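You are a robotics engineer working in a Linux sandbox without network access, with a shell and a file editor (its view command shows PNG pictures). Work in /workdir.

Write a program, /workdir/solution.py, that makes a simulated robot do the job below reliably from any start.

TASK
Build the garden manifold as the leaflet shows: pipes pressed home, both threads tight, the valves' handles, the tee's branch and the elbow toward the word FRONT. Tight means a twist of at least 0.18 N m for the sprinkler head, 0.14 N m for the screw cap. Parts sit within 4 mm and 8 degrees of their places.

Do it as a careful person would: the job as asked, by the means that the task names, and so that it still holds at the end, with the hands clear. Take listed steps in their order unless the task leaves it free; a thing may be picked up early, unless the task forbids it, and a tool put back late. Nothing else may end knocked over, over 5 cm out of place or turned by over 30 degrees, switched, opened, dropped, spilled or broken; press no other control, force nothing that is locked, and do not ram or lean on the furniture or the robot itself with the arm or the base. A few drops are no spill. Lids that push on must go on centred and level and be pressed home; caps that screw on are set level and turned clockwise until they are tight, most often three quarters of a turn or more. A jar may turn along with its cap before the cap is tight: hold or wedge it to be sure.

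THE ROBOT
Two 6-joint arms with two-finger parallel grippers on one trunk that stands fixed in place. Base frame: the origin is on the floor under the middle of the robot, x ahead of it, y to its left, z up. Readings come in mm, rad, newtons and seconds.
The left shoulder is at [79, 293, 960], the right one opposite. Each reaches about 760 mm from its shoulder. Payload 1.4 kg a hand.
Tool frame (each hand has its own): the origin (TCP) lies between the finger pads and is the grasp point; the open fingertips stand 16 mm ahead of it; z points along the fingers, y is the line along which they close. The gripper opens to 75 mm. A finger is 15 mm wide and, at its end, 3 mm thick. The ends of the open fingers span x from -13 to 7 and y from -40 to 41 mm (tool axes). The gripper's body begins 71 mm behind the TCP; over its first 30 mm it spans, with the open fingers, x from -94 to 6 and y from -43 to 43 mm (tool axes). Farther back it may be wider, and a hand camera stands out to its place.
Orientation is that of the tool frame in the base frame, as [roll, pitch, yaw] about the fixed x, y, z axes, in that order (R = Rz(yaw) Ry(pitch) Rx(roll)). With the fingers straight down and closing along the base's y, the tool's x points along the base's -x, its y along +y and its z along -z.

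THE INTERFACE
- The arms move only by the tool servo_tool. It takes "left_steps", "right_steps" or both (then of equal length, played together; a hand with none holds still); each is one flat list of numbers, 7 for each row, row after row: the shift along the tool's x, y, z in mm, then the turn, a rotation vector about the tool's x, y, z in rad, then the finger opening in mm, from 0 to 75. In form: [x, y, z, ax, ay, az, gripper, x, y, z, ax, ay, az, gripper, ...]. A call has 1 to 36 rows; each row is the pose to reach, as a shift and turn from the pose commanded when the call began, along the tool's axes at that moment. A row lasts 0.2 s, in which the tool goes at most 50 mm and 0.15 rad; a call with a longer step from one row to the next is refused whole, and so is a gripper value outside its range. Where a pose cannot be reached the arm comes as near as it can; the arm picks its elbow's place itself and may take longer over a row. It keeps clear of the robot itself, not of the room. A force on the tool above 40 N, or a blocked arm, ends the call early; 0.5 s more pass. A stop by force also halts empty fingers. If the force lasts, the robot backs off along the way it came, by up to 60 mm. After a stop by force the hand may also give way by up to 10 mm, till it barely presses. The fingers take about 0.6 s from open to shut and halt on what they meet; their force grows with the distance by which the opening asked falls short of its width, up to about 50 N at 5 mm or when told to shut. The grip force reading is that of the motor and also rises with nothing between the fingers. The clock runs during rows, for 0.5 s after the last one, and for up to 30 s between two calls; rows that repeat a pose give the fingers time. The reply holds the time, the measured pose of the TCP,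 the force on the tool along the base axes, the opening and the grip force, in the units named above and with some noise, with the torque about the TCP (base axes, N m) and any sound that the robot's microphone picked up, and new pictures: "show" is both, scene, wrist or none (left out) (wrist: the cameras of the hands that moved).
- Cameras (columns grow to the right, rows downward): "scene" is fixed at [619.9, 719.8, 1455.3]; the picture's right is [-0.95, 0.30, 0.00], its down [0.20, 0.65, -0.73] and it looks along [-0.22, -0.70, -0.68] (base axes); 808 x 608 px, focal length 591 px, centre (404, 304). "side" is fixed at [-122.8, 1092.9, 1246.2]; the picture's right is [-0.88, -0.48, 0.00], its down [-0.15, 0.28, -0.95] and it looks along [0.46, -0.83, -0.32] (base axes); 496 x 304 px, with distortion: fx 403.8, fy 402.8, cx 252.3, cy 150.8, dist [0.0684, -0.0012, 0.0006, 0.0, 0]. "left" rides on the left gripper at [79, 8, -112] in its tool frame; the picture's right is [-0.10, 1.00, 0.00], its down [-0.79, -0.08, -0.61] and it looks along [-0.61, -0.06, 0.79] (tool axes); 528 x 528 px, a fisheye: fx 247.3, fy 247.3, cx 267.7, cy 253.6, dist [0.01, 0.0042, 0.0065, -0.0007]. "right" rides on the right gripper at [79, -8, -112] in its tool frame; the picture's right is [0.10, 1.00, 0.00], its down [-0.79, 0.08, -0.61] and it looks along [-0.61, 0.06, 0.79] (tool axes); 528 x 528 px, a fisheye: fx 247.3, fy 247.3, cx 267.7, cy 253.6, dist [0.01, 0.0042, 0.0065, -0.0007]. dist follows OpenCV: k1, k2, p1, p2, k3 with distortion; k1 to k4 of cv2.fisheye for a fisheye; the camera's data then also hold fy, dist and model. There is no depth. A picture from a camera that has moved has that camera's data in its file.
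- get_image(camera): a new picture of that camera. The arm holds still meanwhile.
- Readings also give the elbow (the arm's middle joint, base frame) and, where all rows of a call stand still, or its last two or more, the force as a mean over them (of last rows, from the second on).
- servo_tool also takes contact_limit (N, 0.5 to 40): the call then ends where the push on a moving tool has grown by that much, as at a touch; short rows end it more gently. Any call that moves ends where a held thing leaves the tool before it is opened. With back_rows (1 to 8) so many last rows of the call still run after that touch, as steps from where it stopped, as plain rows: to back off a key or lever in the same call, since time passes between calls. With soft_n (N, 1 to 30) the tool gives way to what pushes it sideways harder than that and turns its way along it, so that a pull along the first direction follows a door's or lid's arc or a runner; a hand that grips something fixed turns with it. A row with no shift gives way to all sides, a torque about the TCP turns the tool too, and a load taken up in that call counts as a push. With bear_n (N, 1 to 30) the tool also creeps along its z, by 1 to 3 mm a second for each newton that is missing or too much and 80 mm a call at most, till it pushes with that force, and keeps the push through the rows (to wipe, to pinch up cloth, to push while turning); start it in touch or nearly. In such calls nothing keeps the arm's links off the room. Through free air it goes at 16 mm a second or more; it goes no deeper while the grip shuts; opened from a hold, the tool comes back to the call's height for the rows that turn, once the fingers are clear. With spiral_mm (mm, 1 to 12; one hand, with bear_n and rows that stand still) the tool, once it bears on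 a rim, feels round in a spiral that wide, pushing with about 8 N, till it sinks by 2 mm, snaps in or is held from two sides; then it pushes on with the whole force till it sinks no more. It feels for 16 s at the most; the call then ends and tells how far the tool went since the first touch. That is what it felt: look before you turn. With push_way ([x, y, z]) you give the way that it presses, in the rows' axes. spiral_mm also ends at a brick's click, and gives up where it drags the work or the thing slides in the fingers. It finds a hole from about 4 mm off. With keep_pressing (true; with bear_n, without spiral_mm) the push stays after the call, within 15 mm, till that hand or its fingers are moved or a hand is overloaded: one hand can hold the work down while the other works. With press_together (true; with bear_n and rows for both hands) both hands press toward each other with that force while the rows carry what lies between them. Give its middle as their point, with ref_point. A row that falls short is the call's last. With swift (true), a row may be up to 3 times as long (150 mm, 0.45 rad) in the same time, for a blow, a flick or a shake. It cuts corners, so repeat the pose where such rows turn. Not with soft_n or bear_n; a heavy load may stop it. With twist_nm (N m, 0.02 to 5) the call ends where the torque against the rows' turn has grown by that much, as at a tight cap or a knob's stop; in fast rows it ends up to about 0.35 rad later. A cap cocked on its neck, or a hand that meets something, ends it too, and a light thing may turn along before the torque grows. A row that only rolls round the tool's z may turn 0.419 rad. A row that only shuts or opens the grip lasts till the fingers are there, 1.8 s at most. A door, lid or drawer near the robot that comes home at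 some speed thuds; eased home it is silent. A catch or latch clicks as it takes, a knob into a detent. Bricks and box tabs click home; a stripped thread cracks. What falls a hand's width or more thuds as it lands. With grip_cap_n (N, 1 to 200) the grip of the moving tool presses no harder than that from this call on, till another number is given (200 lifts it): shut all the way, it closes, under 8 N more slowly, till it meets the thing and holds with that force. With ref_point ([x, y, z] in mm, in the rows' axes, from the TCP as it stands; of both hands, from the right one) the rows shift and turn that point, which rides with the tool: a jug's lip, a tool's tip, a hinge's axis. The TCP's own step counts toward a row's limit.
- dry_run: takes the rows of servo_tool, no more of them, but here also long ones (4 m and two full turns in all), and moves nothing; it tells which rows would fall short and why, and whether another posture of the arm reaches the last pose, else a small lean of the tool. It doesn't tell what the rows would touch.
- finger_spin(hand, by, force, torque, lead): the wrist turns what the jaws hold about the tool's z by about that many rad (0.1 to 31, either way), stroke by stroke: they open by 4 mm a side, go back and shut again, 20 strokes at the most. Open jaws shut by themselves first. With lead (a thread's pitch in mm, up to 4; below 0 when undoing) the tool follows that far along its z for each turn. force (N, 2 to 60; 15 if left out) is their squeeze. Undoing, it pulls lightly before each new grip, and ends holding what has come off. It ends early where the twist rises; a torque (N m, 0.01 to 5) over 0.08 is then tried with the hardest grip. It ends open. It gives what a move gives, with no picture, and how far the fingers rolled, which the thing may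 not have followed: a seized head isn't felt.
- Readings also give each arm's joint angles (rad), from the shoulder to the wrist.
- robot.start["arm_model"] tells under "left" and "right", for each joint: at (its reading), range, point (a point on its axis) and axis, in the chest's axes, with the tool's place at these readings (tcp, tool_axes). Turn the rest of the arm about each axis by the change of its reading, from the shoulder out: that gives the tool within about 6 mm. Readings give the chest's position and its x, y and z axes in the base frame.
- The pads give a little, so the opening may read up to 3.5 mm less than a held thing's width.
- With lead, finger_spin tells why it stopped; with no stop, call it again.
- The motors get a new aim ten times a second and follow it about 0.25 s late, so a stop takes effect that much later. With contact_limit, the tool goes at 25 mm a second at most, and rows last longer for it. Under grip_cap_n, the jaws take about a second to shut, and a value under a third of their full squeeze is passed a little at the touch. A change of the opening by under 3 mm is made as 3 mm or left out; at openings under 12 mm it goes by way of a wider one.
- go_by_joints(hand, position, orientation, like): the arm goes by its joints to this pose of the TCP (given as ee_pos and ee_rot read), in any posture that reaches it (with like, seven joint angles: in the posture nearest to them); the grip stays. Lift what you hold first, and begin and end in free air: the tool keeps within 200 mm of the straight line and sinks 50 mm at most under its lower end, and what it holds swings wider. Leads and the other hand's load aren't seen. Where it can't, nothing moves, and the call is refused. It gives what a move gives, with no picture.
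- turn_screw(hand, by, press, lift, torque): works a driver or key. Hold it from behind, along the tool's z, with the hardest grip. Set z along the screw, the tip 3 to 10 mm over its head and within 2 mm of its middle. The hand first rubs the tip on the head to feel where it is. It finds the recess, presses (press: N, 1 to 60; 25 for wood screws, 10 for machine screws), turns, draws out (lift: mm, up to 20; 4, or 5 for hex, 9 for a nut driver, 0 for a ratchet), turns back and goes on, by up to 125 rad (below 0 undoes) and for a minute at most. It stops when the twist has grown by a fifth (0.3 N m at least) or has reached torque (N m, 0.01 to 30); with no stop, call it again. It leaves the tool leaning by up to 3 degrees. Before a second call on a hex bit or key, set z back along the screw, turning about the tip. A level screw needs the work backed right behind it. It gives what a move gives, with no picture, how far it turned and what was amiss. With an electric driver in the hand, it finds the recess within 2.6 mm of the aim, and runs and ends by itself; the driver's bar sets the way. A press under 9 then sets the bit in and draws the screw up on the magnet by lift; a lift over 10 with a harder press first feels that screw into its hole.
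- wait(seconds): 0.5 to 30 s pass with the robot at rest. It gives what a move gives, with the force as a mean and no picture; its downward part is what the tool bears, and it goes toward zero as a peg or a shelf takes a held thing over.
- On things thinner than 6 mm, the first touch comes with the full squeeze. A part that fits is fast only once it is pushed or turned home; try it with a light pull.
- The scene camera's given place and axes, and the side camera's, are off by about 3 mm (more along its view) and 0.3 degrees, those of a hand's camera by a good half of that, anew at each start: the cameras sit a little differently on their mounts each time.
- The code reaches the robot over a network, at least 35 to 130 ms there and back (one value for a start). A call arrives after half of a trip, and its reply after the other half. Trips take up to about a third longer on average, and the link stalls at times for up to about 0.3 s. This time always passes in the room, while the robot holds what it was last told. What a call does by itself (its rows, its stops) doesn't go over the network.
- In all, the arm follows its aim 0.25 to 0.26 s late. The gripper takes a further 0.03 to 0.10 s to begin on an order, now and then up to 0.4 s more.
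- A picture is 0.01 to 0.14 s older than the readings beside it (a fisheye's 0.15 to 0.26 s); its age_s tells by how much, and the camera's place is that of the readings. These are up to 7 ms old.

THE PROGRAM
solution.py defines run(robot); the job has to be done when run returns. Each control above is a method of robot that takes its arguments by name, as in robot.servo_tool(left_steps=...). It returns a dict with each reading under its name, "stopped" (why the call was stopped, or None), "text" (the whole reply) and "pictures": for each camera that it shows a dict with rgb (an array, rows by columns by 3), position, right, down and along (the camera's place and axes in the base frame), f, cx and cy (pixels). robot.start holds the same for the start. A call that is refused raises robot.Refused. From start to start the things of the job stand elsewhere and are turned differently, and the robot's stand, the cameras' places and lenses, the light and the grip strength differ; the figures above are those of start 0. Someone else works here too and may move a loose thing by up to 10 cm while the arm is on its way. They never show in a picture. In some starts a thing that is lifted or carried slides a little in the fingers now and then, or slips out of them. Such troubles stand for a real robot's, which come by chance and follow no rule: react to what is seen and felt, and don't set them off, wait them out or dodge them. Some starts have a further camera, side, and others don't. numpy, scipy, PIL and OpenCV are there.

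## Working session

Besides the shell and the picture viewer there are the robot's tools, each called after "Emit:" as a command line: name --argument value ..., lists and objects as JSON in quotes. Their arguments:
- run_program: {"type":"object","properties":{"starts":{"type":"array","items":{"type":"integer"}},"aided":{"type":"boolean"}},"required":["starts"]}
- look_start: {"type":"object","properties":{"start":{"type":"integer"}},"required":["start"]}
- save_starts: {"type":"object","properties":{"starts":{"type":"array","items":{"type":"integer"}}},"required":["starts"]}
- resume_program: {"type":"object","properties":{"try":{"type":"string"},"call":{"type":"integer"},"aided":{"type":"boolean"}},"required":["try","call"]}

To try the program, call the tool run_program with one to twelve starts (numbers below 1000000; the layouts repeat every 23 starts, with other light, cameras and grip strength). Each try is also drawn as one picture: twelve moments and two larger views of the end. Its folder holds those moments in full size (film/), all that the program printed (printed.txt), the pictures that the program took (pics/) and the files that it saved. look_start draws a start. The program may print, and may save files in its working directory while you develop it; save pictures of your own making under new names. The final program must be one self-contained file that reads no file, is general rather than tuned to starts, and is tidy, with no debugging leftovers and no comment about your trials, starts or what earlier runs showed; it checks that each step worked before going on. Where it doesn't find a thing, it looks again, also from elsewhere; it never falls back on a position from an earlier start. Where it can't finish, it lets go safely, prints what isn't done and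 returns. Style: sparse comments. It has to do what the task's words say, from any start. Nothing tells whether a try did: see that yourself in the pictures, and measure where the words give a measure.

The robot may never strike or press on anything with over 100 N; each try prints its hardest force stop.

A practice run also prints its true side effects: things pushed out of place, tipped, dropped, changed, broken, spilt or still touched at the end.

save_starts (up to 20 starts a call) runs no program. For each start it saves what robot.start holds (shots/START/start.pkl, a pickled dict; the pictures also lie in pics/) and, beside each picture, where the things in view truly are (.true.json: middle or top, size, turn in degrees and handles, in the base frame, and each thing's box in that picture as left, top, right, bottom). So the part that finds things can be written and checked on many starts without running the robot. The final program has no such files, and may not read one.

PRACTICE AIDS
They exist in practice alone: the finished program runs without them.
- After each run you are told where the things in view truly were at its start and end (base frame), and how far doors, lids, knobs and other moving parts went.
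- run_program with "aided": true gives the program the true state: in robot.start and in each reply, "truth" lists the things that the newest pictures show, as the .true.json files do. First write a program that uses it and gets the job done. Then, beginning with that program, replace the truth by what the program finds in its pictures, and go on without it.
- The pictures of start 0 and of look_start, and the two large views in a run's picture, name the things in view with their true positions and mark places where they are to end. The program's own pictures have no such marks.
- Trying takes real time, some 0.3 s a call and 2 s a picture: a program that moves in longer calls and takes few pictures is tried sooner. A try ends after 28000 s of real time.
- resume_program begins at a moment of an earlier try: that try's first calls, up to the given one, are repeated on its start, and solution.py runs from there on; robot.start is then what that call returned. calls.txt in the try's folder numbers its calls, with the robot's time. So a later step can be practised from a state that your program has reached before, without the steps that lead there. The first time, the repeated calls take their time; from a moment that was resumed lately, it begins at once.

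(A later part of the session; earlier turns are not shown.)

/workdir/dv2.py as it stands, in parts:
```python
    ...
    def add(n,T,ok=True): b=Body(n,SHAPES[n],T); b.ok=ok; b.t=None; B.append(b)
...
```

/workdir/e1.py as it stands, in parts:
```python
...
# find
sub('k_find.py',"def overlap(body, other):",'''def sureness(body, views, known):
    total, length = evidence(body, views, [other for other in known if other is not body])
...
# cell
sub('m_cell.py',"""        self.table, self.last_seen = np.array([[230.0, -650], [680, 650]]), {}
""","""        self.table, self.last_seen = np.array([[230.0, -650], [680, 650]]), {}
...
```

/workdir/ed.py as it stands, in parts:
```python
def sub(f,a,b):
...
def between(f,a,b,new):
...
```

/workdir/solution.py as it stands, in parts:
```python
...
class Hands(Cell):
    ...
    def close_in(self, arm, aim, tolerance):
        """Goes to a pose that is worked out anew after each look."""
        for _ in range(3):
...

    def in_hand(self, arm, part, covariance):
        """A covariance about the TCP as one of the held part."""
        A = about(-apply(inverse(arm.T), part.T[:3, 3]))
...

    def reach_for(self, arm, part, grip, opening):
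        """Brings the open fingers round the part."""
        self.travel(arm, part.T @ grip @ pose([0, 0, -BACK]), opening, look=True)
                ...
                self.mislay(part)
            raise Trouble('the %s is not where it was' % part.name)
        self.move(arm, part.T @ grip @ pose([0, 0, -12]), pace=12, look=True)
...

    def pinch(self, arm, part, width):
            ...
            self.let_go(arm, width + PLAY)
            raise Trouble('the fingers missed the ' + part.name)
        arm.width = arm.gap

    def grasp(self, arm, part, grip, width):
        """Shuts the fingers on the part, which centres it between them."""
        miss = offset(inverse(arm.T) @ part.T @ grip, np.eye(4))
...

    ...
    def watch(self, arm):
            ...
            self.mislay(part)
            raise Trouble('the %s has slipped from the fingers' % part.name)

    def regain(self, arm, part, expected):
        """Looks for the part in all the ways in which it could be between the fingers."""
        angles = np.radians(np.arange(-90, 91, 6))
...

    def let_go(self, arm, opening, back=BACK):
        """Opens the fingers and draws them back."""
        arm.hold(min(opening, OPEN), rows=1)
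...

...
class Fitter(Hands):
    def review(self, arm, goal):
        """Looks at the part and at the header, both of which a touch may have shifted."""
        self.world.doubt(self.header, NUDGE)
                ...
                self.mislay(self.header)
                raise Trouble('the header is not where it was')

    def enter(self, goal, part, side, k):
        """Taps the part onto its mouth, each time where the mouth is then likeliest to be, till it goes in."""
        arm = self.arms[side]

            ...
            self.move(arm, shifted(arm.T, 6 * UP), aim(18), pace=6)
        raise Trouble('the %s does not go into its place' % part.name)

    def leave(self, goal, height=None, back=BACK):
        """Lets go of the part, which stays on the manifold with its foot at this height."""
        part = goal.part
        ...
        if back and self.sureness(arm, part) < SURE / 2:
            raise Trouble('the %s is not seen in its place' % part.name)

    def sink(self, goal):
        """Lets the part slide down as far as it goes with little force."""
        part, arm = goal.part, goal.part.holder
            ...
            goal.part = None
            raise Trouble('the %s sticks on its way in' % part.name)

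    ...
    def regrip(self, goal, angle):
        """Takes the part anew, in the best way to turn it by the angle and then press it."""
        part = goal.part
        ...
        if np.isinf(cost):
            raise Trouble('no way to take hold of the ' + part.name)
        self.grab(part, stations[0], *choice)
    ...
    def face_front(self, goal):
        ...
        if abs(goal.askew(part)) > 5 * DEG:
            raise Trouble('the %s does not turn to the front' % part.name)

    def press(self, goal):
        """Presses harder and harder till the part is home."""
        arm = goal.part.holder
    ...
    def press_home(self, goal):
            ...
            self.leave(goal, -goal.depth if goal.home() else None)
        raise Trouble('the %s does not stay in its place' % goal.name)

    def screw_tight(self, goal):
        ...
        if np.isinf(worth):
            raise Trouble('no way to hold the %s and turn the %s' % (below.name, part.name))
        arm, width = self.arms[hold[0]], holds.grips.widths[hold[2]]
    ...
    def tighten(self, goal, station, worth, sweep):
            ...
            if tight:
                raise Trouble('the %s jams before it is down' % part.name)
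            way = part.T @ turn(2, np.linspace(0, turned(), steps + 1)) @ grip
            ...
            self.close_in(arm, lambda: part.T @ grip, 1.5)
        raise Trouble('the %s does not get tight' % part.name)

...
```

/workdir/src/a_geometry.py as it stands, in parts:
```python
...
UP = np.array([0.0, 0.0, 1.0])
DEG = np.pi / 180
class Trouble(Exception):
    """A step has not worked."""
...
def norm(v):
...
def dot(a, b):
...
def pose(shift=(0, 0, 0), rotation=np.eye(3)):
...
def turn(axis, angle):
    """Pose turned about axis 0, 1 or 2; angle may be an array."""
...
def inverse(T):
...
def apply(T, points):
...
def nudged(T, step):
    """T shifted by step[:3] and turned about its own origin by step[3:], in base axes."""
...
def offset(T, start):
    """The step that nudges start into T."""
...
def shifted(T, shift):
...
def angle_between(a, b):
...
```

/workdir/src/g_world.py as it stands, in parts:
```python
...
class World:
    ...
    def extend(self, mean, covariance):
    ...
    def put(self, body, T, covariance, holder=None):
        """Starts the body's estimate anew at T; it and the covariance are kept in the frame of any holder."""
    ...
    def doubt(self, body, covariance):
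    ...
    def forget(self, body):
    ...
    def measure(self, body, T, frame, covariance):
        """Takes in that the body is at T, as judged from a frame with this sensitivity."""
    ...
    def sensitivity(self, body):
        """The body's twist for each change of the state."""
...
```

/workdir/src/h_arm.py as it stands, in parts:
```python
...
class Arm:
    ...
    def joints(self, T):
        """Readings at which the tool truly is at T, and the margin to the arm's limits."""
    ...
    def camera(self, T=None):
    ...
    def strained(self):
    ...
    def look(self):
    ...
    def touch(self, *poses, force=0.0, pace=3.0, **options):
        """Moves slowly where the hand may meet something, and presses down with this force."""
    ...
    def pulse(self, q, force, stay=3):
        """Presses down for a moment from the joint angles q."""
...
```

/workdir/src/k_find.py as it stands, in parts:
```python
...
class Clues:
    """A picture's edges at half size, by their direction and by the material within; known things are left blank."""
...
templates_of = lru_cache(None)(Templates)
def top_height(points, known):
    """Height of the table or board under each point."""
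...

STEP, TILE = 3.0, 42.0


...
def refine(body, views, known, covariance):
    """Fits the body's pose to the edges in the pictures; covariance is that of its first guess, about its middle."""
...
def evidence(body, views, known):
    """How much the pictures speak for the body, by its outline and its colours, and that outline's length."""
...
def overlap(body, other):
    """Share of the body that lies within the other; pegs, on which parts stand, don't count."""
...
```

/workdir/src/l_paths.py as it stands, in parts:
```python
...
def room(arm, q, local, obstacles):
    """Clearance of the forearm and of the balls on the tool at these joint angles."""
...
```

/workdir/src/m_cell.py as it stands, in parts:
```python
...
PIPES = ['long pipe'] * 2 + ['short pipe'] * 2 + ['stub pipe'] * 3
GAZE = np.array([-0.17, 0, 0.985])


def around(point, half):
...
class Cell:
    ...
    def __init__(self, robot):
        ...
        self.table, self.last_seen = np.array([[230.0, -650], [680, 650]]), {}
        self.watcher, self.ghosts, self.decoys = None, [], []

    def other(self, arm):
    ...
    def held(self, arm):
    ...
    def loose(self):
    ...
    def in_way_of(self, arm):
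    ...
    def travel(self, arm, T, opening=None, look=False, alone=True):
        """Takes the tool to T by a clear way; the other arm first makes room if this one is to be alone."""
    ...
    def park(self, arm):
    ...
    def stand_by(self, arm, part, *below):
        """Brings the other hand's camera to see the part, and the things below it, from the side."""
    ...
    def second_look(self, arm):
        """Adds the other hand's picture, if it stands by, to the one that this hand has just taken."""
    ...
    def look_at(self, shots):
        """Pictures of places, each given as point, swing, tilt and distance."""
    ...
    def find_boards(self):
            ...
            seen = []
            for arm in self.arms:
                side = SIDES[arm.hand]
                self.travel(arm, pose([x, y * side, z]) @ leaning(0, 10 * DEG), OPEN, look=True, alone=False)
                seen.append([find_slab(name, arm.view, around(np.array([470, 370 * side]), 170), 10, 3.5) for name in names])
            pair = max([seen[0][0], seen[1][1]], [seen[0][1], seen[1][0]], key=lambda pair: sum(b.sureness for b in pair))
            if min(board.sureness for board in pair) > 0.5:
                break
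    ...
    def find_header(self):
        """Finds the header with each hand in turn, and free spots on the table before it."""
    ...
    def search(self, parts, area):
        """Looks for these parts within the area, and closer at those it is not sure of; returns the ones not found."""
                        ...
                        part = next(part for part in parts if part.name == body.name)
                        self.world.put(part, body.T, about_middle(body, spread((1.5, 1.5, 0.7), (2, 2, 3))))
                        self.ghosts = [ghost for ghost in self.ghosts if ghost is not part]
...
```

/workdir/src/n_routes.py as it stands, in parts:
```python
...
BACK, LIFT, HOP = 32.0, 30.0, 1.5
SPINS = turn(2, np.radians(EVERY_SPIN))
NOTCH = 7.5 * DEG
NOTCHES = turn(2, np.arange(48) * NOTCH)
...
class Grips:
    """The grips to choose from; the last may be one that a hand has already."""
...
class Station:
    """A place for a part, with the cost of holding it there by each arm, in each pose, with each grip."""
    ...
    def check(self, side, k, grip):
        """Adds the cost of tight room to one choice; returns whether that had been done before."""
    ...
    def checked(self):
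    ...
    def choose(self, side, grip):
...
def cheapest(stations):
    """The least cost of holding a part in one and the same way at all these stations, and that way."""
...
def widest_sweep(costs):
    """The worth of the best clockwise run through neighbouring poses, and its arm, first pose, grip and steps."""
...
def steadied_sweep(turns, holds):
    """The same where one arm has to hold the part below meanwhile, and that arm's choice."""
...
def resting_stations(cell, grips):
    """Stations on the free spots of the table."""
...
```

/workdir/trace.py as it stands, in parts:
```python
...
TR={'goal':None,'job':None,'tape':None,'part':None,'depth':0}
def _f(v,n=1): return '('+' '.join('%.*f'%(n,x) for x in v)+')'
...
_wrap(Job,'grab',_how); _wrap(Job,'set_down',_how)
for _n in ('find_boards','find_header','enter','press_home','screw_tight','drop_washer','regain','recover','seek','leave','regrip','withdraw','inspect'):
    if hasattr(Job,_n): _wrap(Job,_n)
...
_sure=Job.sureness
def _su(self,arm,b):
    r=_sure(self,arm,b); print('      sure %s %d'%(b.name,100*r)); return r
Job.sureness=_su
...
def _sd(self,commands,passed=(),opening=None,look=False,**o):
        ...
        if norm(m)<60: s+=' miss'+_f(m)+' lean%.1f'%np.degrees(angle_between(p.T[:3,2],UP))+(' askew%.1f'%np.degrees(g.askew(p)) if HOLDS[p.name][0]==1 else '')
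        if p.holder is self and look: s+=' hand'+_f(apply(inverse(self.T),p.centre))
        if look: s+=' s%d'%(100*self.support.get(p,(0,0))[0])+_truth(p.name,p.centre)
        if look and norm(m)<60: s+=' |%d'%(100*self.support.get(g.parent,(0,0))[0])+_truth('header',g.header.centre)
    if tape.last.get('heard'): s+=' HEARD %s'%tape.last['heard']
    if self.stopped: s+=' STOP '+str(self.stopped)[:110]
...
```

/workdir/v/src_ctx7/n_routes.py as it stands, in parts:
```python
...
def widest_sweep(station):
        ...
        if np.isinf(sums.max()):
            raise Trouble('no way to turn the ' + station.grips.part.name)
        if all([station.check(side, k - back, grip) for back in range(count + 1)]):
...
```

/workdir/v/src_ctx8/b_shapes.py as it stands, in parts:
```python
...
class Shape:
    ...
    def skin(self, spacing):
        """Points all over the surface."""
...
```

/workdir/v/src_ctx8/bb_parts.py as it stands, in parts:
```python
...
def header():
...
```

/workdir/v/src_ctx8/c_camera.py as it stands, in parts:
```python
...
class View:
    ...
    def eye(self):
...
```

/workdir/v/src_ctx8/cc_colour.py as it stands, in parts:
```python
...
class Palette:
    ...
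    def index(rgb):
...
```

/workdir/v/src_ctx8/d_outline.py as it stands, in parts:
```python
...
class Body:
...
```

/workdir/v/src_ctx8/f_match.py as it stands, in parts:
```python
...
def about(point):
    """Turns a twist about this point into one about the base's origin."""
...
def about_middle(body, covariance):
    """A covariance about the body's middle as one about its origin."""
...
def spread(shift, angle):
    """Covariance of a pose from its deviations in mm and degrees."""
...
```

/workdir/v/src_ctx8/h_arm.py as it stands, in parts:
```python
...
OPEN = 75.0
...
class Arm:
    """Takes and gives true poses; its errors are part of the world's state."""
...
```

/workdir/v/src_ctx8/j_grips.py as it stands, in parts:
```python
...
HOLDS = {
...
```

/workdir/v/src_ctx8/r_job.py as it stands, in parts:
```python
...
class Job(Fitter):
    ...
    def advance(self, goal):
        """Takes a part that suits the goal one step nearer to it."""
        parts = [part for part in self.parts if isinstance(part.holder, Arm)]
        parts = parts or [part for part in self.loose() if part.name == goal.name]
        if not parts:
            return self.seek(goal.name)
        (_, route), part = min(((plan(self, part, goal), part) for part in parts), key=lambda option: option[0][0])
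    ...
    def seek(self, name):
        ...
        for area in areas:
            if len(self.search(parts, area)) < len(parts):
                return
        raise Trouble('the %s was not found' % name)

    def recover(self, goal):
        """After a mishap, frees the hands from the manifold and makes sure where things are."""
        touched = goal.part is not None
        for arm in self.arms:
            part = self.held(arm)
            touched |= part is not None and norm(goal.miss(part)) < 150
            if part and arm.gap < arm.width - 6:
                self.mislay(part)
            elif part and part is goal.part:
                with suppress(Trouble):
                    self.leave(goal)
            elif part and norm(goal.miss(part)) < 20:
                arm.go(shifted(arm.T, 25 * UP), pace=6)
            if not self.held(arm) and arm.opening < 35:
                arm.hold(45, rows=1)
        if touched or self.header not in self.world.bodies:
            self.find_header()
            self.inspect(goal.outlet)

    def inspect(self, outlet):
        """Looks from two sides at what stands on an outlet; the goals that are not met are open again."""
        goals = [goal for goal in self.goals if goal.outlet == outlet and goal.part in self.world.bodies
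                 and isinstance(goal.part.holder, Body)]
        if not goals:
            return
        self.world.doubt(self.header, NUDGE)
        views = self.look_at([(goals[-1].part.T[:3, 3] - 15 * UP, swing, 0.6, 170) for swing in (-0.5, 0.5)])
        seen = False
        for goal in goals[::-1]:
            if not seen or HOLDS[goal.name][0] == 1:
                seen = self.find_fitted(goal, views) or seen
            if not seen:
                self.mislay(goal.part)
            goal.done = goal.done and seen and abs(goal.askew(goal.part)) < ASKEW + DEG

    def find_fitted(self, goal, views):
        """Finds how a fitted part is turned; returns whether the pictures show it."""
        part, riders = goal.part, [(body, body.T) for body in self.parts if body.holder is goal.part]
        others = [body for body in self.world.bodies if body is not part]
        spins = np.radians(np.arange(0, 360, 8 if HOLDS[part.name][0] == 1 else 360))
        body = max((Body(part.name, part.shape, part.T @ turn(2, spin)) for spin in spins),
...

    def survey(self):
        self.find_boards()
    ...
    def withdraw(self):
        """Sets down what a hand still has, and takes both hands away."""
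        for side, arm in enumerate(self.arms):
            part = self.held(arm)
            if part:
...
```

```bash
cd /workdir && export OMP_NUM_THREADS=1 OPENBLAS_NUM_THREADS=1; cat > e2.py <<'E'
from ed import *
sub('k_find.py',"STEP, TILE = 3.0, 42.0\n",'''def settled(body, known):
    """The body's pose with the small error in its height over what it rests on taken out."""
    points = apply(body.T, body.shape.skin(3))
    lift = (top_height(points, known) - points[:, 2]).max()
    return shifted(body.T, lift * (abs(lift) < 3.5) * UP)


STEP, TILE = 3.0, 42.0
''')
sub('m_cell.py',"self.world.put(part, body.T, about_middle(body, spread((1.5, 1.5, 0.7), (2, 2, 3))))","self.world.put(part, settled(body, self.world.bodies), about_middle(body, AT_REST))")
sub('m_cell.py',"GAZE = np.array([-0.17, 0, 0.985])\n","GAZE = np.array([-0.17, 0, 0.985])\nAT_REST = spread((2, 2, 0.4), (2, 2, 3))\n")
sub('m_cell.py',"self.watcher, self.ghosts, self.decoys = None, [], []","self.watcher, self.just_found, self.ghosts, self.decoys = None, [], [], []")
E
python e2.py
cat > src/p_hands.py <<'E'


# ---------------------------------------------------------------- taking, carrying and setting down

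# a thing is plainly there where its sureness is over SURE, and plainly not where it is under GONE
SURE, GONE, SQUASH = 0.1, -0.08, 1.5
SLIDE = spread((0.7, 0.3, 0.7), (0.7, 2, 0.7))


class Hands(Cell):
    """Moves one part at a time, watching it with the hands' cameras."""

    def sureness(self, body, *views):
        return sureness(body, views, self.world.bodies)

    def move(self, arm, *poses, **options):
        if not arm.go(*poses, **options) or arm.strained():
            raise Trouble('the %s hand has met something' % arm.hand)

    def close_in(self, arm, aim, tolerance):
        """Goes to a pose that is worked out anew after each look."""
        for attempt in range(3):
            if norm(offset(arm.T, aim())[:3]) > tolerance + 0.3 * attempt:
                self.move(arm, aim(), pace=12, look=True)

    def in_hand(self, arm, part, covariance):
        """A covariance about the TCP as one of the held part."""
        A = about(-apply(inverse(arm.T), part.T[:3, 3]))
        return A @ covariance @ A.T

    def reach_for(self, arm, part, grip, opening):
        """Brings the open fingers round the part."""
        self.travel(arm, part.T @ grip @ pose([0, 0, -BACK]), opening, look=True)
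        just_found, self.just_found = part in self.just_found, []
        if self.sureness(part, arm.view) < (GONE if part.holder or just_found else SURE):
            if just_found:
                self.decoys.append(copy(part))
            if not part.holder:
                self.mislay(part)
            raise Trouble('the %s is not where it was' % part.name)
        self.move(arm, part.T @ grip @ pose([0, 0, -12]), pace=12, look=True)
        self.close_in(arm, lambda: part.T @ grip, 1.2)

    def pinch(self, arm, part, width):
        soft = part.name == 'washer'
        arm.hold(width - SQUASH if soft else 0, rows=1)
        arm.hold()
        if not -4.5 < arm.gap - width < (1 if soft else 2.5):
            self.let_go(arm, width + PLAY)
            if not part.holder:
                self.mislay(part)
            raise Trouble('the fingers missed the ' + part.name)
        arm.width = arm.gap

    def grasp(self, arm, part, grip, width):
        """Shuts the fingers on the part, which centres it between them."""
        miss = offset(inverse(arm.T) @ part.T @ grip, np.eye(4))
        self.pinch(arm, part, width)
        part.T = arm.T @ nudged(np.eye(4), miss * [1, 0, 1, 0, 1, 0]) @ inverse(grip)
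        self.world.put(part, part.T, self.in_hand(arm, part, spread((1, 0.7, 1), (1.5, 2, 1.5))), arm)

    def grab(self, part, station, side, k, g):
        arm, grip, width = self.arms[side], station.grips.tools[g], station.grips.widths[g]
        self.world.put(part, station.poses[k], about_middle(part, AT_REST), part.holder)
        self.reach_for(arm, part, grip, width + station.play[side, k, g])
        tips = apply(part.T @ grip, finger_balls(width + PLAY)[:, :3])
        if part.name == 'washer' and (tips[:, 2] - top_height(tips, self.world.bodies)).min() < 1.5:
            # off a flat top it is taken with the fingertips brushing that top
            arm.touch(shifted(part.T @ grip, -2.5 * UP))
        self.grasp(arm, part, grip, width)

    def take(self, part, station, side, k, g):
        self.grab(part, station, side, k, g)
        arm = part.holder
        arm.go(shifted(arm.T, LIFT * UP), pace=10)
        if not self.watch(arm) and part.name == 'washer':
            self.mislay(part)
            raise Trouble('the washer has not come along')

    def mislay(self, part):
        self.last_seen[part] = part.centre
        self.ghosts += [part] * isinstance(part.holder, Body)
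        self.world.forget(part)

    def watch(self, arm):
        """Makes sure how the part sits between the fingers, where it may have slid; returns whether it is seen."""
        part = self.held(arm)
        sinking = np.r_[arm.T[2, :3], 0, 0, 0]
        self.world.doubt(part, self.in_hand(arm, part, SLIDE + 2 * np.outer(sinking, sinking)))
        expected = inverse(arm.T) @ part.T
        arm.look()
        if arm.gap < arm.width - 6:
            self.mislay(part)
            raise Trouble('the %s has slipped from the fingers' % part.name)
        views = self.second_look(arm)
        if self.sureness(part, *views) < SURE * len(views):
            self.regain(arm, part, expected, views)
        return self.sureness(part, *views) > GONE

    def regain(self, arm, part, expected, views):
        """Looks for the part in all the ways in which it could be between the fingers."""
        angles = np.radians(np.arange(-90, 91, 6))
        poses = arm.T @ turn(1, angles) @ expected
        shifts = np.array([(x, 0, z) for x in range(-24, 25, 2) for z in range(-24, 25, 2)]) @ arm.T[:3, :3].T
        scores = sum(templates_of(part.name).scores(Clues(view, []), poses, np.array([shifts] * len(poses))) for view in views)
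        others, pads = [body for body in self.world.bodies if body is not part], carried(arm.T, finger_balls(arm.gap) - [0, 0, 4, 0])
        best, bar = None, max(self.sureness(part, *views) + 0.12, SURE)
        for k in np.argsort(-scores.max(1))[:8]:
            shift = shifts[scores[k].argmax()]
            body = Body(part.name, part.shape, shifted(poses[k], shift))
            refine(body, views, others, spread(1.5, 3))
            score = sureness(body, views, others) - 0.1 * abs(angles[k]) - 0.004 * norm(shift)
            if score > bar and abs(clearance(pads, [body])) < 2.5 and all(overlap(body, other) < 0.05 for other in others):
                best, bar = body, score
        if best:
            self.world.put(part, best.T, self.in_hand(arm, best, 2 * SLIDE), arm)
            arm.look()
            views[:] = self.second_look(arm)

    def let_go(self, arm, opening, back=BACK):
        """Opens the fingers and draws them back."""
        arm.hold(min(opening, OPEN), rows=1)
        if back:
            arm.go(shifted(arm.T @ pose([0, 0, -back]), 3 * UP), pace=12, look=True)

    def set_down(self, part, station, side, k, g):
        arm = self.arms[side]

        def aim(height):
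            return shifted(station.poses[k], height * UP) @ inverse(part.T) @ arm.T

        self.travel(arm, aim(LIFT))
        self.watch(arm)
        arm.go(aim(6), pace=12, look=True)
        arm.touch(aim(-3))
        self.world.put(part, station.poses[k], about_middle(part, AT_REST))
        self.let_go(arm, arm.gap + station.play[side, k, g])

    def put_away(self, arm):
        """Sets what the hand has on a free spot, where it is to be looked for anew."""
        part, side = self.held(arm), self.arms.index(arm)
        stations = resting_stations(self, Grips(part))
        while stations:
            station = min(stations, key=lambda station: station.best[side, -1] + station.extra)
            choice = station.choose(side, -1)
            if np.isinf(station.cost[choice]):
                break
            if station.check(*choice):
                self.set_down(part, station, *choice)
                return self.mislay(part)
        raise Trouble('no way to set down the ' + part.name)
E
cat > src/q_fit.py <<'E'


# ---------------------------------------------------------------- putting a part in its place and making it fast

NUDGE = spread((1.2, 1.2, 0.05), (0.15, 0.15, 0.3))
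ASIDE = np.stack(np.meshgrid(*[np.arange(-4, 4.1, 0.25)] * 2), -1)
GUIDED = spread((0.6, 0.6, 99), (1, 1, 999))
TIGHT, ASKEW = 0.3, 3.5 * DEG


class Fitter(Hands):

    def review(self, arm, goal):
        """Looks at the part and at the header, both of which a touch may have shifted."""
        self.world.doubt(self.header, NUDGE)
        seen = self.watch(arm)
        views = [arm.view] + [eye.view for eye in self.arms if eye is self.watcher]
        if self.sureness(self.header, *views) < SURE / 2 > self.sureness(goal.parent, *views):
            self.mislay(self.header)
            raise Trouble('the header is not where it was')
        if not seen:
            raise Trouble('the %s is not seen between the fingers' % self.held(arm).name)

    def review_guided(self, goal):
        """The same where the part is on its way down its place."""
        part = goal.part
        self.world.doubt(self.header, NUDGE)
        self.world.doubt(part, self.in_hand(part.holder, part, SLIDE))
        self.world.measure(part, goal.on_axis(part), self.world.sensitivity(goal.parent), GUIDED)
        part.holder.look()
        self.second_look(part.holder)

    def enter(self, goal, part, side, k):
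        """Taps the part onto its mouth, each time where the mouth is then likeliest to be, till it goes in."""
        arm = self.arms[side]

        def aim(height, aside=(0, 0)):
            return shifted(goal.seat() @ SPINS[k], [*aside, goal.depth + height]) @ inverse(part.T) @ arm.T

        self.travel(arm, aim(24), look=True)
        self.stand_by(arm, part, goal.parent)
        creep, belief = np.zeros(2), (1 + dot(ASIDE, ASIDE) / 1.5) ** -2
        for _ in range(8):
            self.review(arm, goal)
            self.move(arm, aim(8), pace=6, look=True)
            self.second_look(arm)
            for _ in range(3):
                aside = ASIDE.reshape(-1, 2)[cv2.GaussianBlur(belief, (0, 0), 2.5).argmax()]
                for _ in range(3):
                    arm.go(shifted(arm.T, 4 * UP), aim(12, aside - creep), aim(3.5, aside - creep), pace=4)
                    over = goal.miss(part)[:2]
                    creep += 0.6 * np.clip(over - aside, -2, 2)
                    if norm(over - aside) < 0.7:
                        break
                arm.touch(shifted(arm.T, -(goal.miss(part)[2] + 4.5) * UP))
                *landed, height = goal.miss(part)
                if (height < -3 or part.name == 'washer') and norm(landed) < 4.5:
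                    goal.part, goal.snapped, arm.sounds = part, False, ''
                    return
                off = ASIDE - (2 * over + landed) / 3
                belief *= 1 - 0.75 * np.exp(-dot(off, off) / 0.8)
            self.move(arm, shifted(arm.T, 6 * UP), aim(18), pace=6)
        raise Trouble('the %s does not go into its place' % part.name)

    def find_fitted(self, goal, views):
        """Finds how a fitted part is turned, or the washer caught; returns whether the part may be there."""
        part, riders = goal.part, [(body, body.T) for body in self.parts if body.holder is goal.part]
        others, poses = [body for body in self.world.bodies if body is not part], [part.T]
        if HOLDS[part.name][0] == 1:
            poses += list(part.T @ turn(2, np.radians(np.arange(8, 360, 8))))
        if part.name == 'washer':
            leans = turn(2, np.arange(8) * np.pi / 4) @ turn(1, 18 * DEG)
            poses = [goal.seat(), goal.on_axis(part, 0), *goal.on_axis(part, -4) @ leans]
        body = max((Body(part.name, part.shape, T) for T in poses), key=lambda body: evidence(body, views, others)[0])
        refine(body, views, others, spread((0.7, 0.7, 1.5), (0.7, 0.7, 6)))
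        score = sureness(body, views, others)
        if score > SURE / 2:
            self.world.put(part, goal.on_axis(body), spread(0.4, (0.5, 0.5, 2)), goal.parent)
            for rider, T in riders:
                self.world.put(rider, T, spread(0.4, (0.5, 0.5, 2)), part)
        return score > GONE

    def leave(self, goal, height=None, back=BACK):
        """Lets go of the part, which stays on the manifold with its foot at this height."""
        part = goal.part
        arm = part.holder
        arm.touch(arm.T)
        self.world.put(part, goal.on_axis(part, height), spread((0.3, 0.3, 0.7), (0.5, 0.5, 5)), goal.parent)
        self.world.doubt(self.header, NUDGE)
        self.let_go(arm, arm.gap + PLAY, back)
        if back and not self.find_fitted(goal, self.second_look(arm)):
            raise Trouble('the %s is not seen in its place' % part.name)

    def back_out(self, goal, reason):
        part, goal.part = goal.part, None
        part.holder.go(shifted(part.holder.T, (25 - min(goal.miss(part)[2], 0)) * UP), pace=6)
        raise Trouble('the %s %s' % (part.name, reason))

    def sink(self, goal):
        """Lets the part slide down as far as it goes with little force."""
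        part, arm = goal.part, goal.part.holder
        for force in (0, 4, 8):
            arm.touch(goal.on_axis(part, -goal.depth) @ inverse(part.T) @ arm.T, force=force)
            if goal.miss(part)[2] < 3 - goal.depth or norm(goal.miss(part)[:2]) > 6:
                break
        self.review_guided(goal)
        if goal.miss(part)[2] > -8:
            self.back_out(goal, 'sticks on its way in')

    def turn_part(self, goal, angle, force=0.0):
        part, arm = goal.part, goal.part.holder
        angles = np.linspace(0, angle, int(abs(angle) / 0.08) + 2)[1:]
        return arm.touch(*goal.on_axis(part) @ turn(2, angles) @ inverse(part.T) @ arm.T, force=force, pace=20)

    def regrip(self, goal, angle):
        """Takes the part anew, in the best way to turn it by the angle and then press it."""
        part = goal.part
        if isinstance(part.holder, Arm):
            self.leave(goal, -goal.depth)
            angle = -goal.askew(part)
        grips, poses = Grips(part), part.T @ kind_of(part.name).alike[:HOLDS[part.name][0]]
        stations = [Station(self, grips, poses @ turn(2, turned), 0, work, tilts=(0, 100)) for turned, work in ((0, 0), (angle, 2))]
        cost, choice = cheapest(stations)
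        if np.isinf(cost):
            raise Trouble('no way to take hold of the ' + part.name)
        self.grab(part, stations[0], *choice)
        part.holder.sounds = ''

    def face_front(self, goal):
        part = goal.part
        for _ in range(6):
            if abs(goal.askew(part)) < 2 * DEG:
                return
            if abs(goal.askew(part)) > 8 * DEG and not self.may_turn(goal):
                self.regrip(goal, -goal.askew(part))
            self.turn_part(goal, -goal.askew(part))
            self.review_guided(goal)
        if abs(goal.askew(part)) > 5 * DEG:
            raise Trouble('the %s does not turn to the front' % part.name)

    def may_turn(self, goal):
        """Whether the hand can turn the part to the front as it holds it."""
        part, arm = goal.part, goal.part.holder
        poses = goal.on_axis(part) @ turn(2, np.linspace(0, -goal.askew(part), 8)[1:]) @ inverse(part.T) @ arm.T
        q, margin = arm.joints(poses)
        return margin.min() > 0.06 and room(arm, q, np.array(PALM + WRIST + CAMERA), self.in_way_of(arm)).min() > 6

    def press(self, goal):
        """Presses harder and harder till the part is home."""
        arm = goal.part.holder
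        q, forces = arm.q, list(range(12, 41, 4))
        while True:
            goal.snapped |= 'snap' in arm.sounds
            if goal.home() or not forces or arm.stopped:
                return
            if goal.miss(goal.part)[2] < -goal.depth - 12:
                self.back_out(goal, 'has missed its place')
            arm.pulse(q, forces.pop(0))

    def press_home(self, goal):
        part = goal.part
        for _ in range(4):
            if not isinstance(part.holder, Arm):
                if goal.home() and abs(goal.askew(part)) < ASKEW:
                    return
                self.regrip(goal, -goal.askew(part))
            self.sink(goal)
            self.face_front(goal)
            self.press(goal)
            self.leave(goal, -goal.depth if goal.home() else None)
        raise Trouble('the %s does not stay in its place' % goal.name)

    def seat_washer(self, goal):
        """Circles the washer down round the thread, and drops it from there."""
        part = goal.part
        for _ in range(4):
            if not isinstance(part.holder, Arm):
                if goal.miss(part)[2] < 4 - goal.depth:
                    return
                self.regrip(goal, 0)
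            arm, top = part.holder, goal.miss(part)[2]
            circles = [shifted(goal.on_axis(part, top + (-8 - top) * s), 6 * s * (1 - s) * turn(2, 20 * s)[:3, 0])
                       for s in np.linspace(0, 1, 21)[1:]]
            arm.touch(*np.array(circles) @ inverse(part.T) @ arm.T)
            self.world.doubt(part, self.in_hand(arm, part, spread((1, 0.5, 1), (2, 6, 2))))
            self.review(arm, goal)
            if goal.miss(part)[2] > -3 or norm(goal.miss(part)[:2]) > 3.5:
                self.back_out(goal, 'has not gone over the thread')
            self.leave(goal, -goal.depth)
        raise Trouble('the washer does not lie on its seat')

    def screw_tight(self, goal):
        part, below = goal.part, goal.parent
        if isinstance(part.holder, Arm):
            part.holder.touch(shifted(part.holder.T, -2 * UP), force=3)
            self.turn_part(goal, -0.2, 3)
            self.leave(goal)
        turns = Station(self, Grips(part), goal.seat() @ NOTCHES, 0, 0.3, tilts=(0, 100))
        if below is self.header:
            return self.tighten(goal, turns, *widest_sweep(turns.checked()))
        # the adaptor would turn along on its pipe, so the other hand holds it
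        holds = Station(self, Grips(below), below.T @ kind_of(below.name).alike, 0, tilts=(90, 115))
        worth, sweep, hold = steadied_sweep(turns, holds)
        if np.isinf(worth):
            raise Trouble('no way to hold the %s and turn the %s' % (below.name, part.name))
        arm, width = self.arms[hold[0]], holds.grips.widths[hold[2]]
        self.reach_for(arm, below, inverse(below.T) @ holds.tools[hold[1:]], width + holds.play[hold])
        self.pinch(arm, below, width)
        self.parked.add(arm)
        self.watcher = arm
        try:
            self.tighten(goal, turns, worth, sweep)
        finally:
            self.parked.discard(arm)
            self.watcher = None
            self.let_go(arm, width + holds.play[hold])

    def tighten(self, goal, station, worth, sweep):
        """Turns the part clockwise, stroke by stroke, till two strokes in a row have ended on a high twist."""
        if np.isinf(worth):
            raise Trouble('no way to turn the ' + goal.name)
        part, (side, k, g, steps) = goal.part, sweep
        arm, grip, width = self.arms[side], station.grips.tools[g], station.grips.widths[g]
        free, tight = [0.06] * 3, 0

        def turned():
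            return (k * NOTCH - goal.spin(part) + 1) % (2 * np.pi) - 1

        def rewind():
            self.world.put(part, goal.on_axis(part) @ turn(2, turned()), spread(0.5, (1, 1, 0.1)), goal.parent)

        def stroke(rise):
            rises = [rise]
            while turned() < steps * NOTCH - 0.05 and len(rises) < 30:
                self.turn_part(goal, -min(0.1 if rises[-1] > 0.12 else 0.35, steps * NOTCH - turned()), 3)
                rises.append(arm.torque[2] - np.median(free))
                # a weak grip slips before the full twist is reached
                if rises[-1] > TIGHT or (len(rises) > 4 and min(rises[-4:]) > 0.7 * TIGHT):
                    return True, rises[-1]
                free.extend([arm.torque[2]] * int(rises[-1] < 0.12))
            return False, rises[-1]

        rewind()
        self.reach_for(arm, part, grip, width + PLAY)
        rise = 0.0
        for _ in range(int(10 * np.pi / (steps * NOTCH)) + 2):
            self.grasp(arm, part, grip, width)
            firm, rise = stroke(rise)
            tight = (tight + 1) * firm
            self.leave(goal, back=BACK * (tight > 1))
            if tight > 1:
                if goal.miss(part)[2] > 3 - goal.depth:
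                    raise Trouble('the %s jams before it is down' % part.name)
                return
            self.move(arm, shifted(arm.T, 4 * UP))
            way = shifted(part.T, 4 * UP) @ turn(2, np.linspace(0, turned(), steps + 1)) @ grip
            rewind()
            self.move(arm, *way[1:], look=True)
            self.close_in(arm, lambda: part.T @ grip, 1.8)
        raise Trouble('the %s does not get tight' % part.name)
E
cat > e3.py <<'E'
from ed import *
between('r_job.py',"        parts = [part for part in self.parts if isinstance(part.holder, Arm)]","        if not parts:\n","""        for arm in self.arms:
            if self.held(arm) and self.held(arm).name != goal.name:
                self.put_away(arm)
        parts = [part for part in self.parts if isinstance(part.holder, Arm)]
        parts = parts or [part for part in self.loose() if part.name == goal.name]
""")
sub('r_job.py',"""            if len(self.search(parts, area)) < len(parts):
                return
""","""            lost = self.search(parts, area)
            self.just_found = [part for part in parts if part not in lost]
            if self.just_found:
                return
        self.decoys = []
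""")
between('r_job.py',"    def recover(self, goal):","    def survey(self):",'''    def recover(self, goal):
        """After a mishap, frees the hands from the manifold and makes sure where things are."""
        touched = goal.part is not None
        for arm in self.arms:
            part = self.held(arm)
            touched |= norm(apply(inverse(self.header.T), arm.T[:3, 3]) / (330, 150, 350)) < 1
            if part and arm.gap < arm.width - 6:
                self.mislay(part)
            elif part and part is goal.part:
                with suppress(Trouble):
                    self.leave(goal)
            elif arm.strained() or (part and norm(goal.miss(part)) < 20):
                arm.go(shifted(arm.T @ pose([0, 0, 0 if part else -BACK]), 20 * UP), pace=6)
            if not self.held(arm) and arm.opening < 35:
                arm.hold(45, rows=1)
        if touched or self.header not in self.world.bodies:
            self.find_header()
            self.inspect(goal.outlet)
        for arm in self.arms:
            if self.held(arm) and goal.troubles % 2 == 0:
                self.put_away(arm)

    def inspect(self, outlet):
        """Looks from two sides at what stands on an outlet; the goals that are not met are open again."""
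        goals = [goal for goal in self.goals if goal.outlet == outlet and goal.part in self.world.bodies
                 and isinstance(goal.part.holder, Body)]
        if not goals:
            return
        self.world.doubt(self.header, NUDGE)
        views = self.look_at([(goals[-1].part.T[:3, 3] - 15 * UP, swing, 0.6, 170) for swing in (-0.5, 0.5)])
        seen = False
        for goal in goals[::-1]:
            seen |= goal.snapped
            if not seen or HOLDS[goal.name][0] == 1:
                seen = self.find_fitted(goal, views) or seen
            if not seen:
                self.mislay(goal.part)
            goal.done = goal.done and seen and abs(goal.askew(goal.part)) < ASKEW + DEG

    def install(self, goal):
        mishap = False
        for _ in range(60):
            try:
                if mishap:
                    mishap = False
                    self.recover(goal)
                if goal.parent not in self.world.bodies:
                    return
                if goal.part not in self.world.bodies:
                    goal.part = None
                    self.advance(goal)
                    continue
                {'screw cap': self.screw_tight, 'sprinkler head': self.screw_tight,
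                 'washer': self.seat_washer}.get(goal.name, self.press_home)(goal)
                goal.done = True
                return
            except Trouble:
                mishap, goal.troubles = True, goal.troubles + 1
                if goal.troubles > 11:
                    raise
        raise Trouble('the %s does not get to its place' % goal.name)

''')
between('r_job.py',"        for side, arm in enumerate(self.arms):\n            part = self.held(arm)","        for arm in self.arms:\n            self.park(arm)","""        for arm in self.arms:
            if self.held(arm):
                with suppress(Trouble):
                    self.put_away(arm)
""")
E
python e3.py
python - <<'E'
import re
s=open('/workdir/trace.py').read()
s=s.replace("'drop_washer'","'seat_washer'").replace("'withdraw','inspect')","'withdraw','inspect','put_away')")
s=s.replace("""def _su(self,arm,b):
    r=_sure(self,arm,b); print('      sure %s %d'%(b.name,100*r)); return r""","""def _su(self,b,*v):
    r=_sure(self,b,*v); print('      sure %s %d (%d)'%(b.name,100*r,len(v))); return r
_sb=Job.stand_by
def _sb2(self,arm,part,*b):
    t=time.process_time(); _sb(self,arm,part,*b); o=self.other(arm)
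    print('   standby %.1fs'%(time.process_time()-t),'dist %.0f angle %.0f'%(norm(o.camera()[:3,3]-part.centre),np.degrees(angle_between(o.camera()[:3,3]-part.centre,arm.camera()[:3,3]-part.centre))) if self.watcher else 'NONE')
Job.stand_by=_sb2
_go=Arm.go
def _go2(self,*p,**k): TR['aim']=p[-1]; return _go(self,*p,**k)
Arm.go=_go2""")
s=s.replace("    if tape.last.get('heard')","    if TR.get('aim') is not None and names[0] in ('let_go','tighten'): s+=' land'+_f((self.T-TR['aim'])[:3,3],0)\n    TR['aim']=None\n    if tape.last.get('heard')")
s=s.replace("if p.holder is self and look: s+=' hand'+_f(apply(inverse(self.T),p.centre))","if isinstance(p.holder,Arm) and look: s+=' hand'+_f(apply(inverse(p.holder.T),p.centre))")
open('/workdir/trace.py','w').write(s)
E
./go.sh; head -12 t2.py | cut -c1-200; (python t8.py 46,47,48,49,50,51,52,53,54,55,56,57 1.6 > v/o1.txt 2>&1 &  python t8.py 58,59,60,61,62,63,64,65,66,67,68 1.6 > v/o2.txt 2>&1; wait); cat v/o1.txt v/o2.txt
```

```text
from dv2 import *
L=survey_logs(); R=pickle.load(open('reg.pkl','rb'))
FIT=['blue valve','red valve','tee','elbow','adaptor','hose tail','sprinkler head','screw cap','stop end','washer']; PIP=['long pipe']*2+['short pipe']*2+['stub pipe']*3
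def views(s,idx):
    V=[]; pal=None
    for i in idx:
        l=L[s][i]; v=View(l['pic']); v.T=R[s,i][0]; v.hands=[Body('hand',gripper(75),R[s,i][1])]; v.palette=pal=pal or Palette(table_white(v)); V.append(v)
    return V
def test(s,side,show=False):
    B=truth_bodies([l['truth'] for l in L[s]]); known=[b for b in B if b.name in SLABS]
    bd=[b for b in known if b.name==('fittings board' if side else 'pipe board')][0]
    V=views(s,[side,2+side,4+side,6+side]); c=bd.T[:2,3]; t=time.time()
Traceback (most recent call last):
  File "/workdir/t8.py", line 31, in <module>
    g=Goal(c.header,n,o,tops.get(o)); P=[(plan(c,p,g),p) for p in c.loose() if p.name==n]; (cost,route),p=min(P,key=lambda x:x[0][0])
                                          ~~~~^^^^^^^
  File "/workdir/src/n_routes.py", line 133, in plan
    end = Station(cell, grips, goal.seat() @ SPINS, goal.depth + 14, 1.0)
                               ~~~~~~~~~^^
  File "/workdir/src/o_joints.py", line 28, in seat
    return pose(apply(self.parent.T, self.mouth), self.header.T[:3, :3]) @ pose(-self.depth * UP)
                      ^^^^^^^^^^^
  File "/workdir/src/o_joints.py", line 25, in parent
    return self.below.part if self.below else self.header
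           ^^^^^^^^^^^^^^^
AttributeError: 'Body' object has no attribute 'part'
Traceback (most recent call last):
  File "/workdir/t8.py", line 31, in <module>
    g=Goal(c.header,n,o,tops.get(o)); P=[(plan(c,p,g),p) for p in c.loose() if p.name==n]; (cost,route),p=min(P,key=lambda x:x[0][0])
                                          ~~~~^^^^^^^
  File "/workdir/src/n_routes.py", line 133, in plan
    end = Station(cell, grips, goal.seat() @ SPINS, goal.depth + 14, 1.0)
                               ~~~~~~~~~^^
  File "/workdir/src/o_joints.py", line 28, in seat
    return pose(apply(self.parent.T, self.mouth), self.header.T[:3, :3]) @ pose(-self.depth * UP)
                      ^^^^^^^^^^^
  File "/workdir/src/o_joints.py", line 25, in parent
    return self.below.part if self.below else self.header
           ^^^^^^^^^^^^^^^
AttributeError: 'Body' object has no attribute 'part'
```

```bash
cd /workdir && ls && wc -l src/*
```

```text
D.json
D1.json
armfit.py
calib.pkl
calib.py
calib1.pkl
cam.py
col1.py
col2.py
colours.npy
colours.pkl
dev.py
dv.py
dv2.py
e1.py
e2.py
e3.py
ed.py
exp_common.py
fric.npy
go.sh
harness.py
kin.py
leaf.py
lg.sh
mk.sh
models_dev.py
o1.txt
o2.txt
pics
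pv.py
reg.pkl
reg.py
runs
sheet.py
shots
solution.py
src
start0
t1.py
t10.py
t11.py
t12.py
t13.py
t14.py
t15.py
t16.py
t17.py
t18.py
t19.py
t2.py
t20.py
t21.py
t22.py
t3.py
t4.py
t5.py
t6.py
t7.py
t8.py
t9.py
tr.py
trace.py
v
x1.py
x10.py
x2.py
x3.py
x4.py
x5.py
x6.py
x7.py
x8.py
x9.py
x_common.py
x_fric.py
x_fric2.py
x_survey.py
zoom.py
    86 src/a_geometry.py
   146 src/b_shapes.py
    83 src/bb_parts.py
    65 src/c_camera.py
    78 src/cc_colour.py
    76 src/d_outline.py
    54 src/e_kinematics.py
    72 src/f_match.py
    99 src/g_world.py
   207 src/h_arm.py
    61 src/i_clear.py
    98 src/j_grips.py
   271 src/k_find.py
    52 src/l_paths.py
   238 src/m_cell.py
   160 src/n_routes.py
    49 src/o_joints.py
   151 src/p_hands.py
   260 src/q_fit.py
   148 src/r_job.py
  2454 total
```

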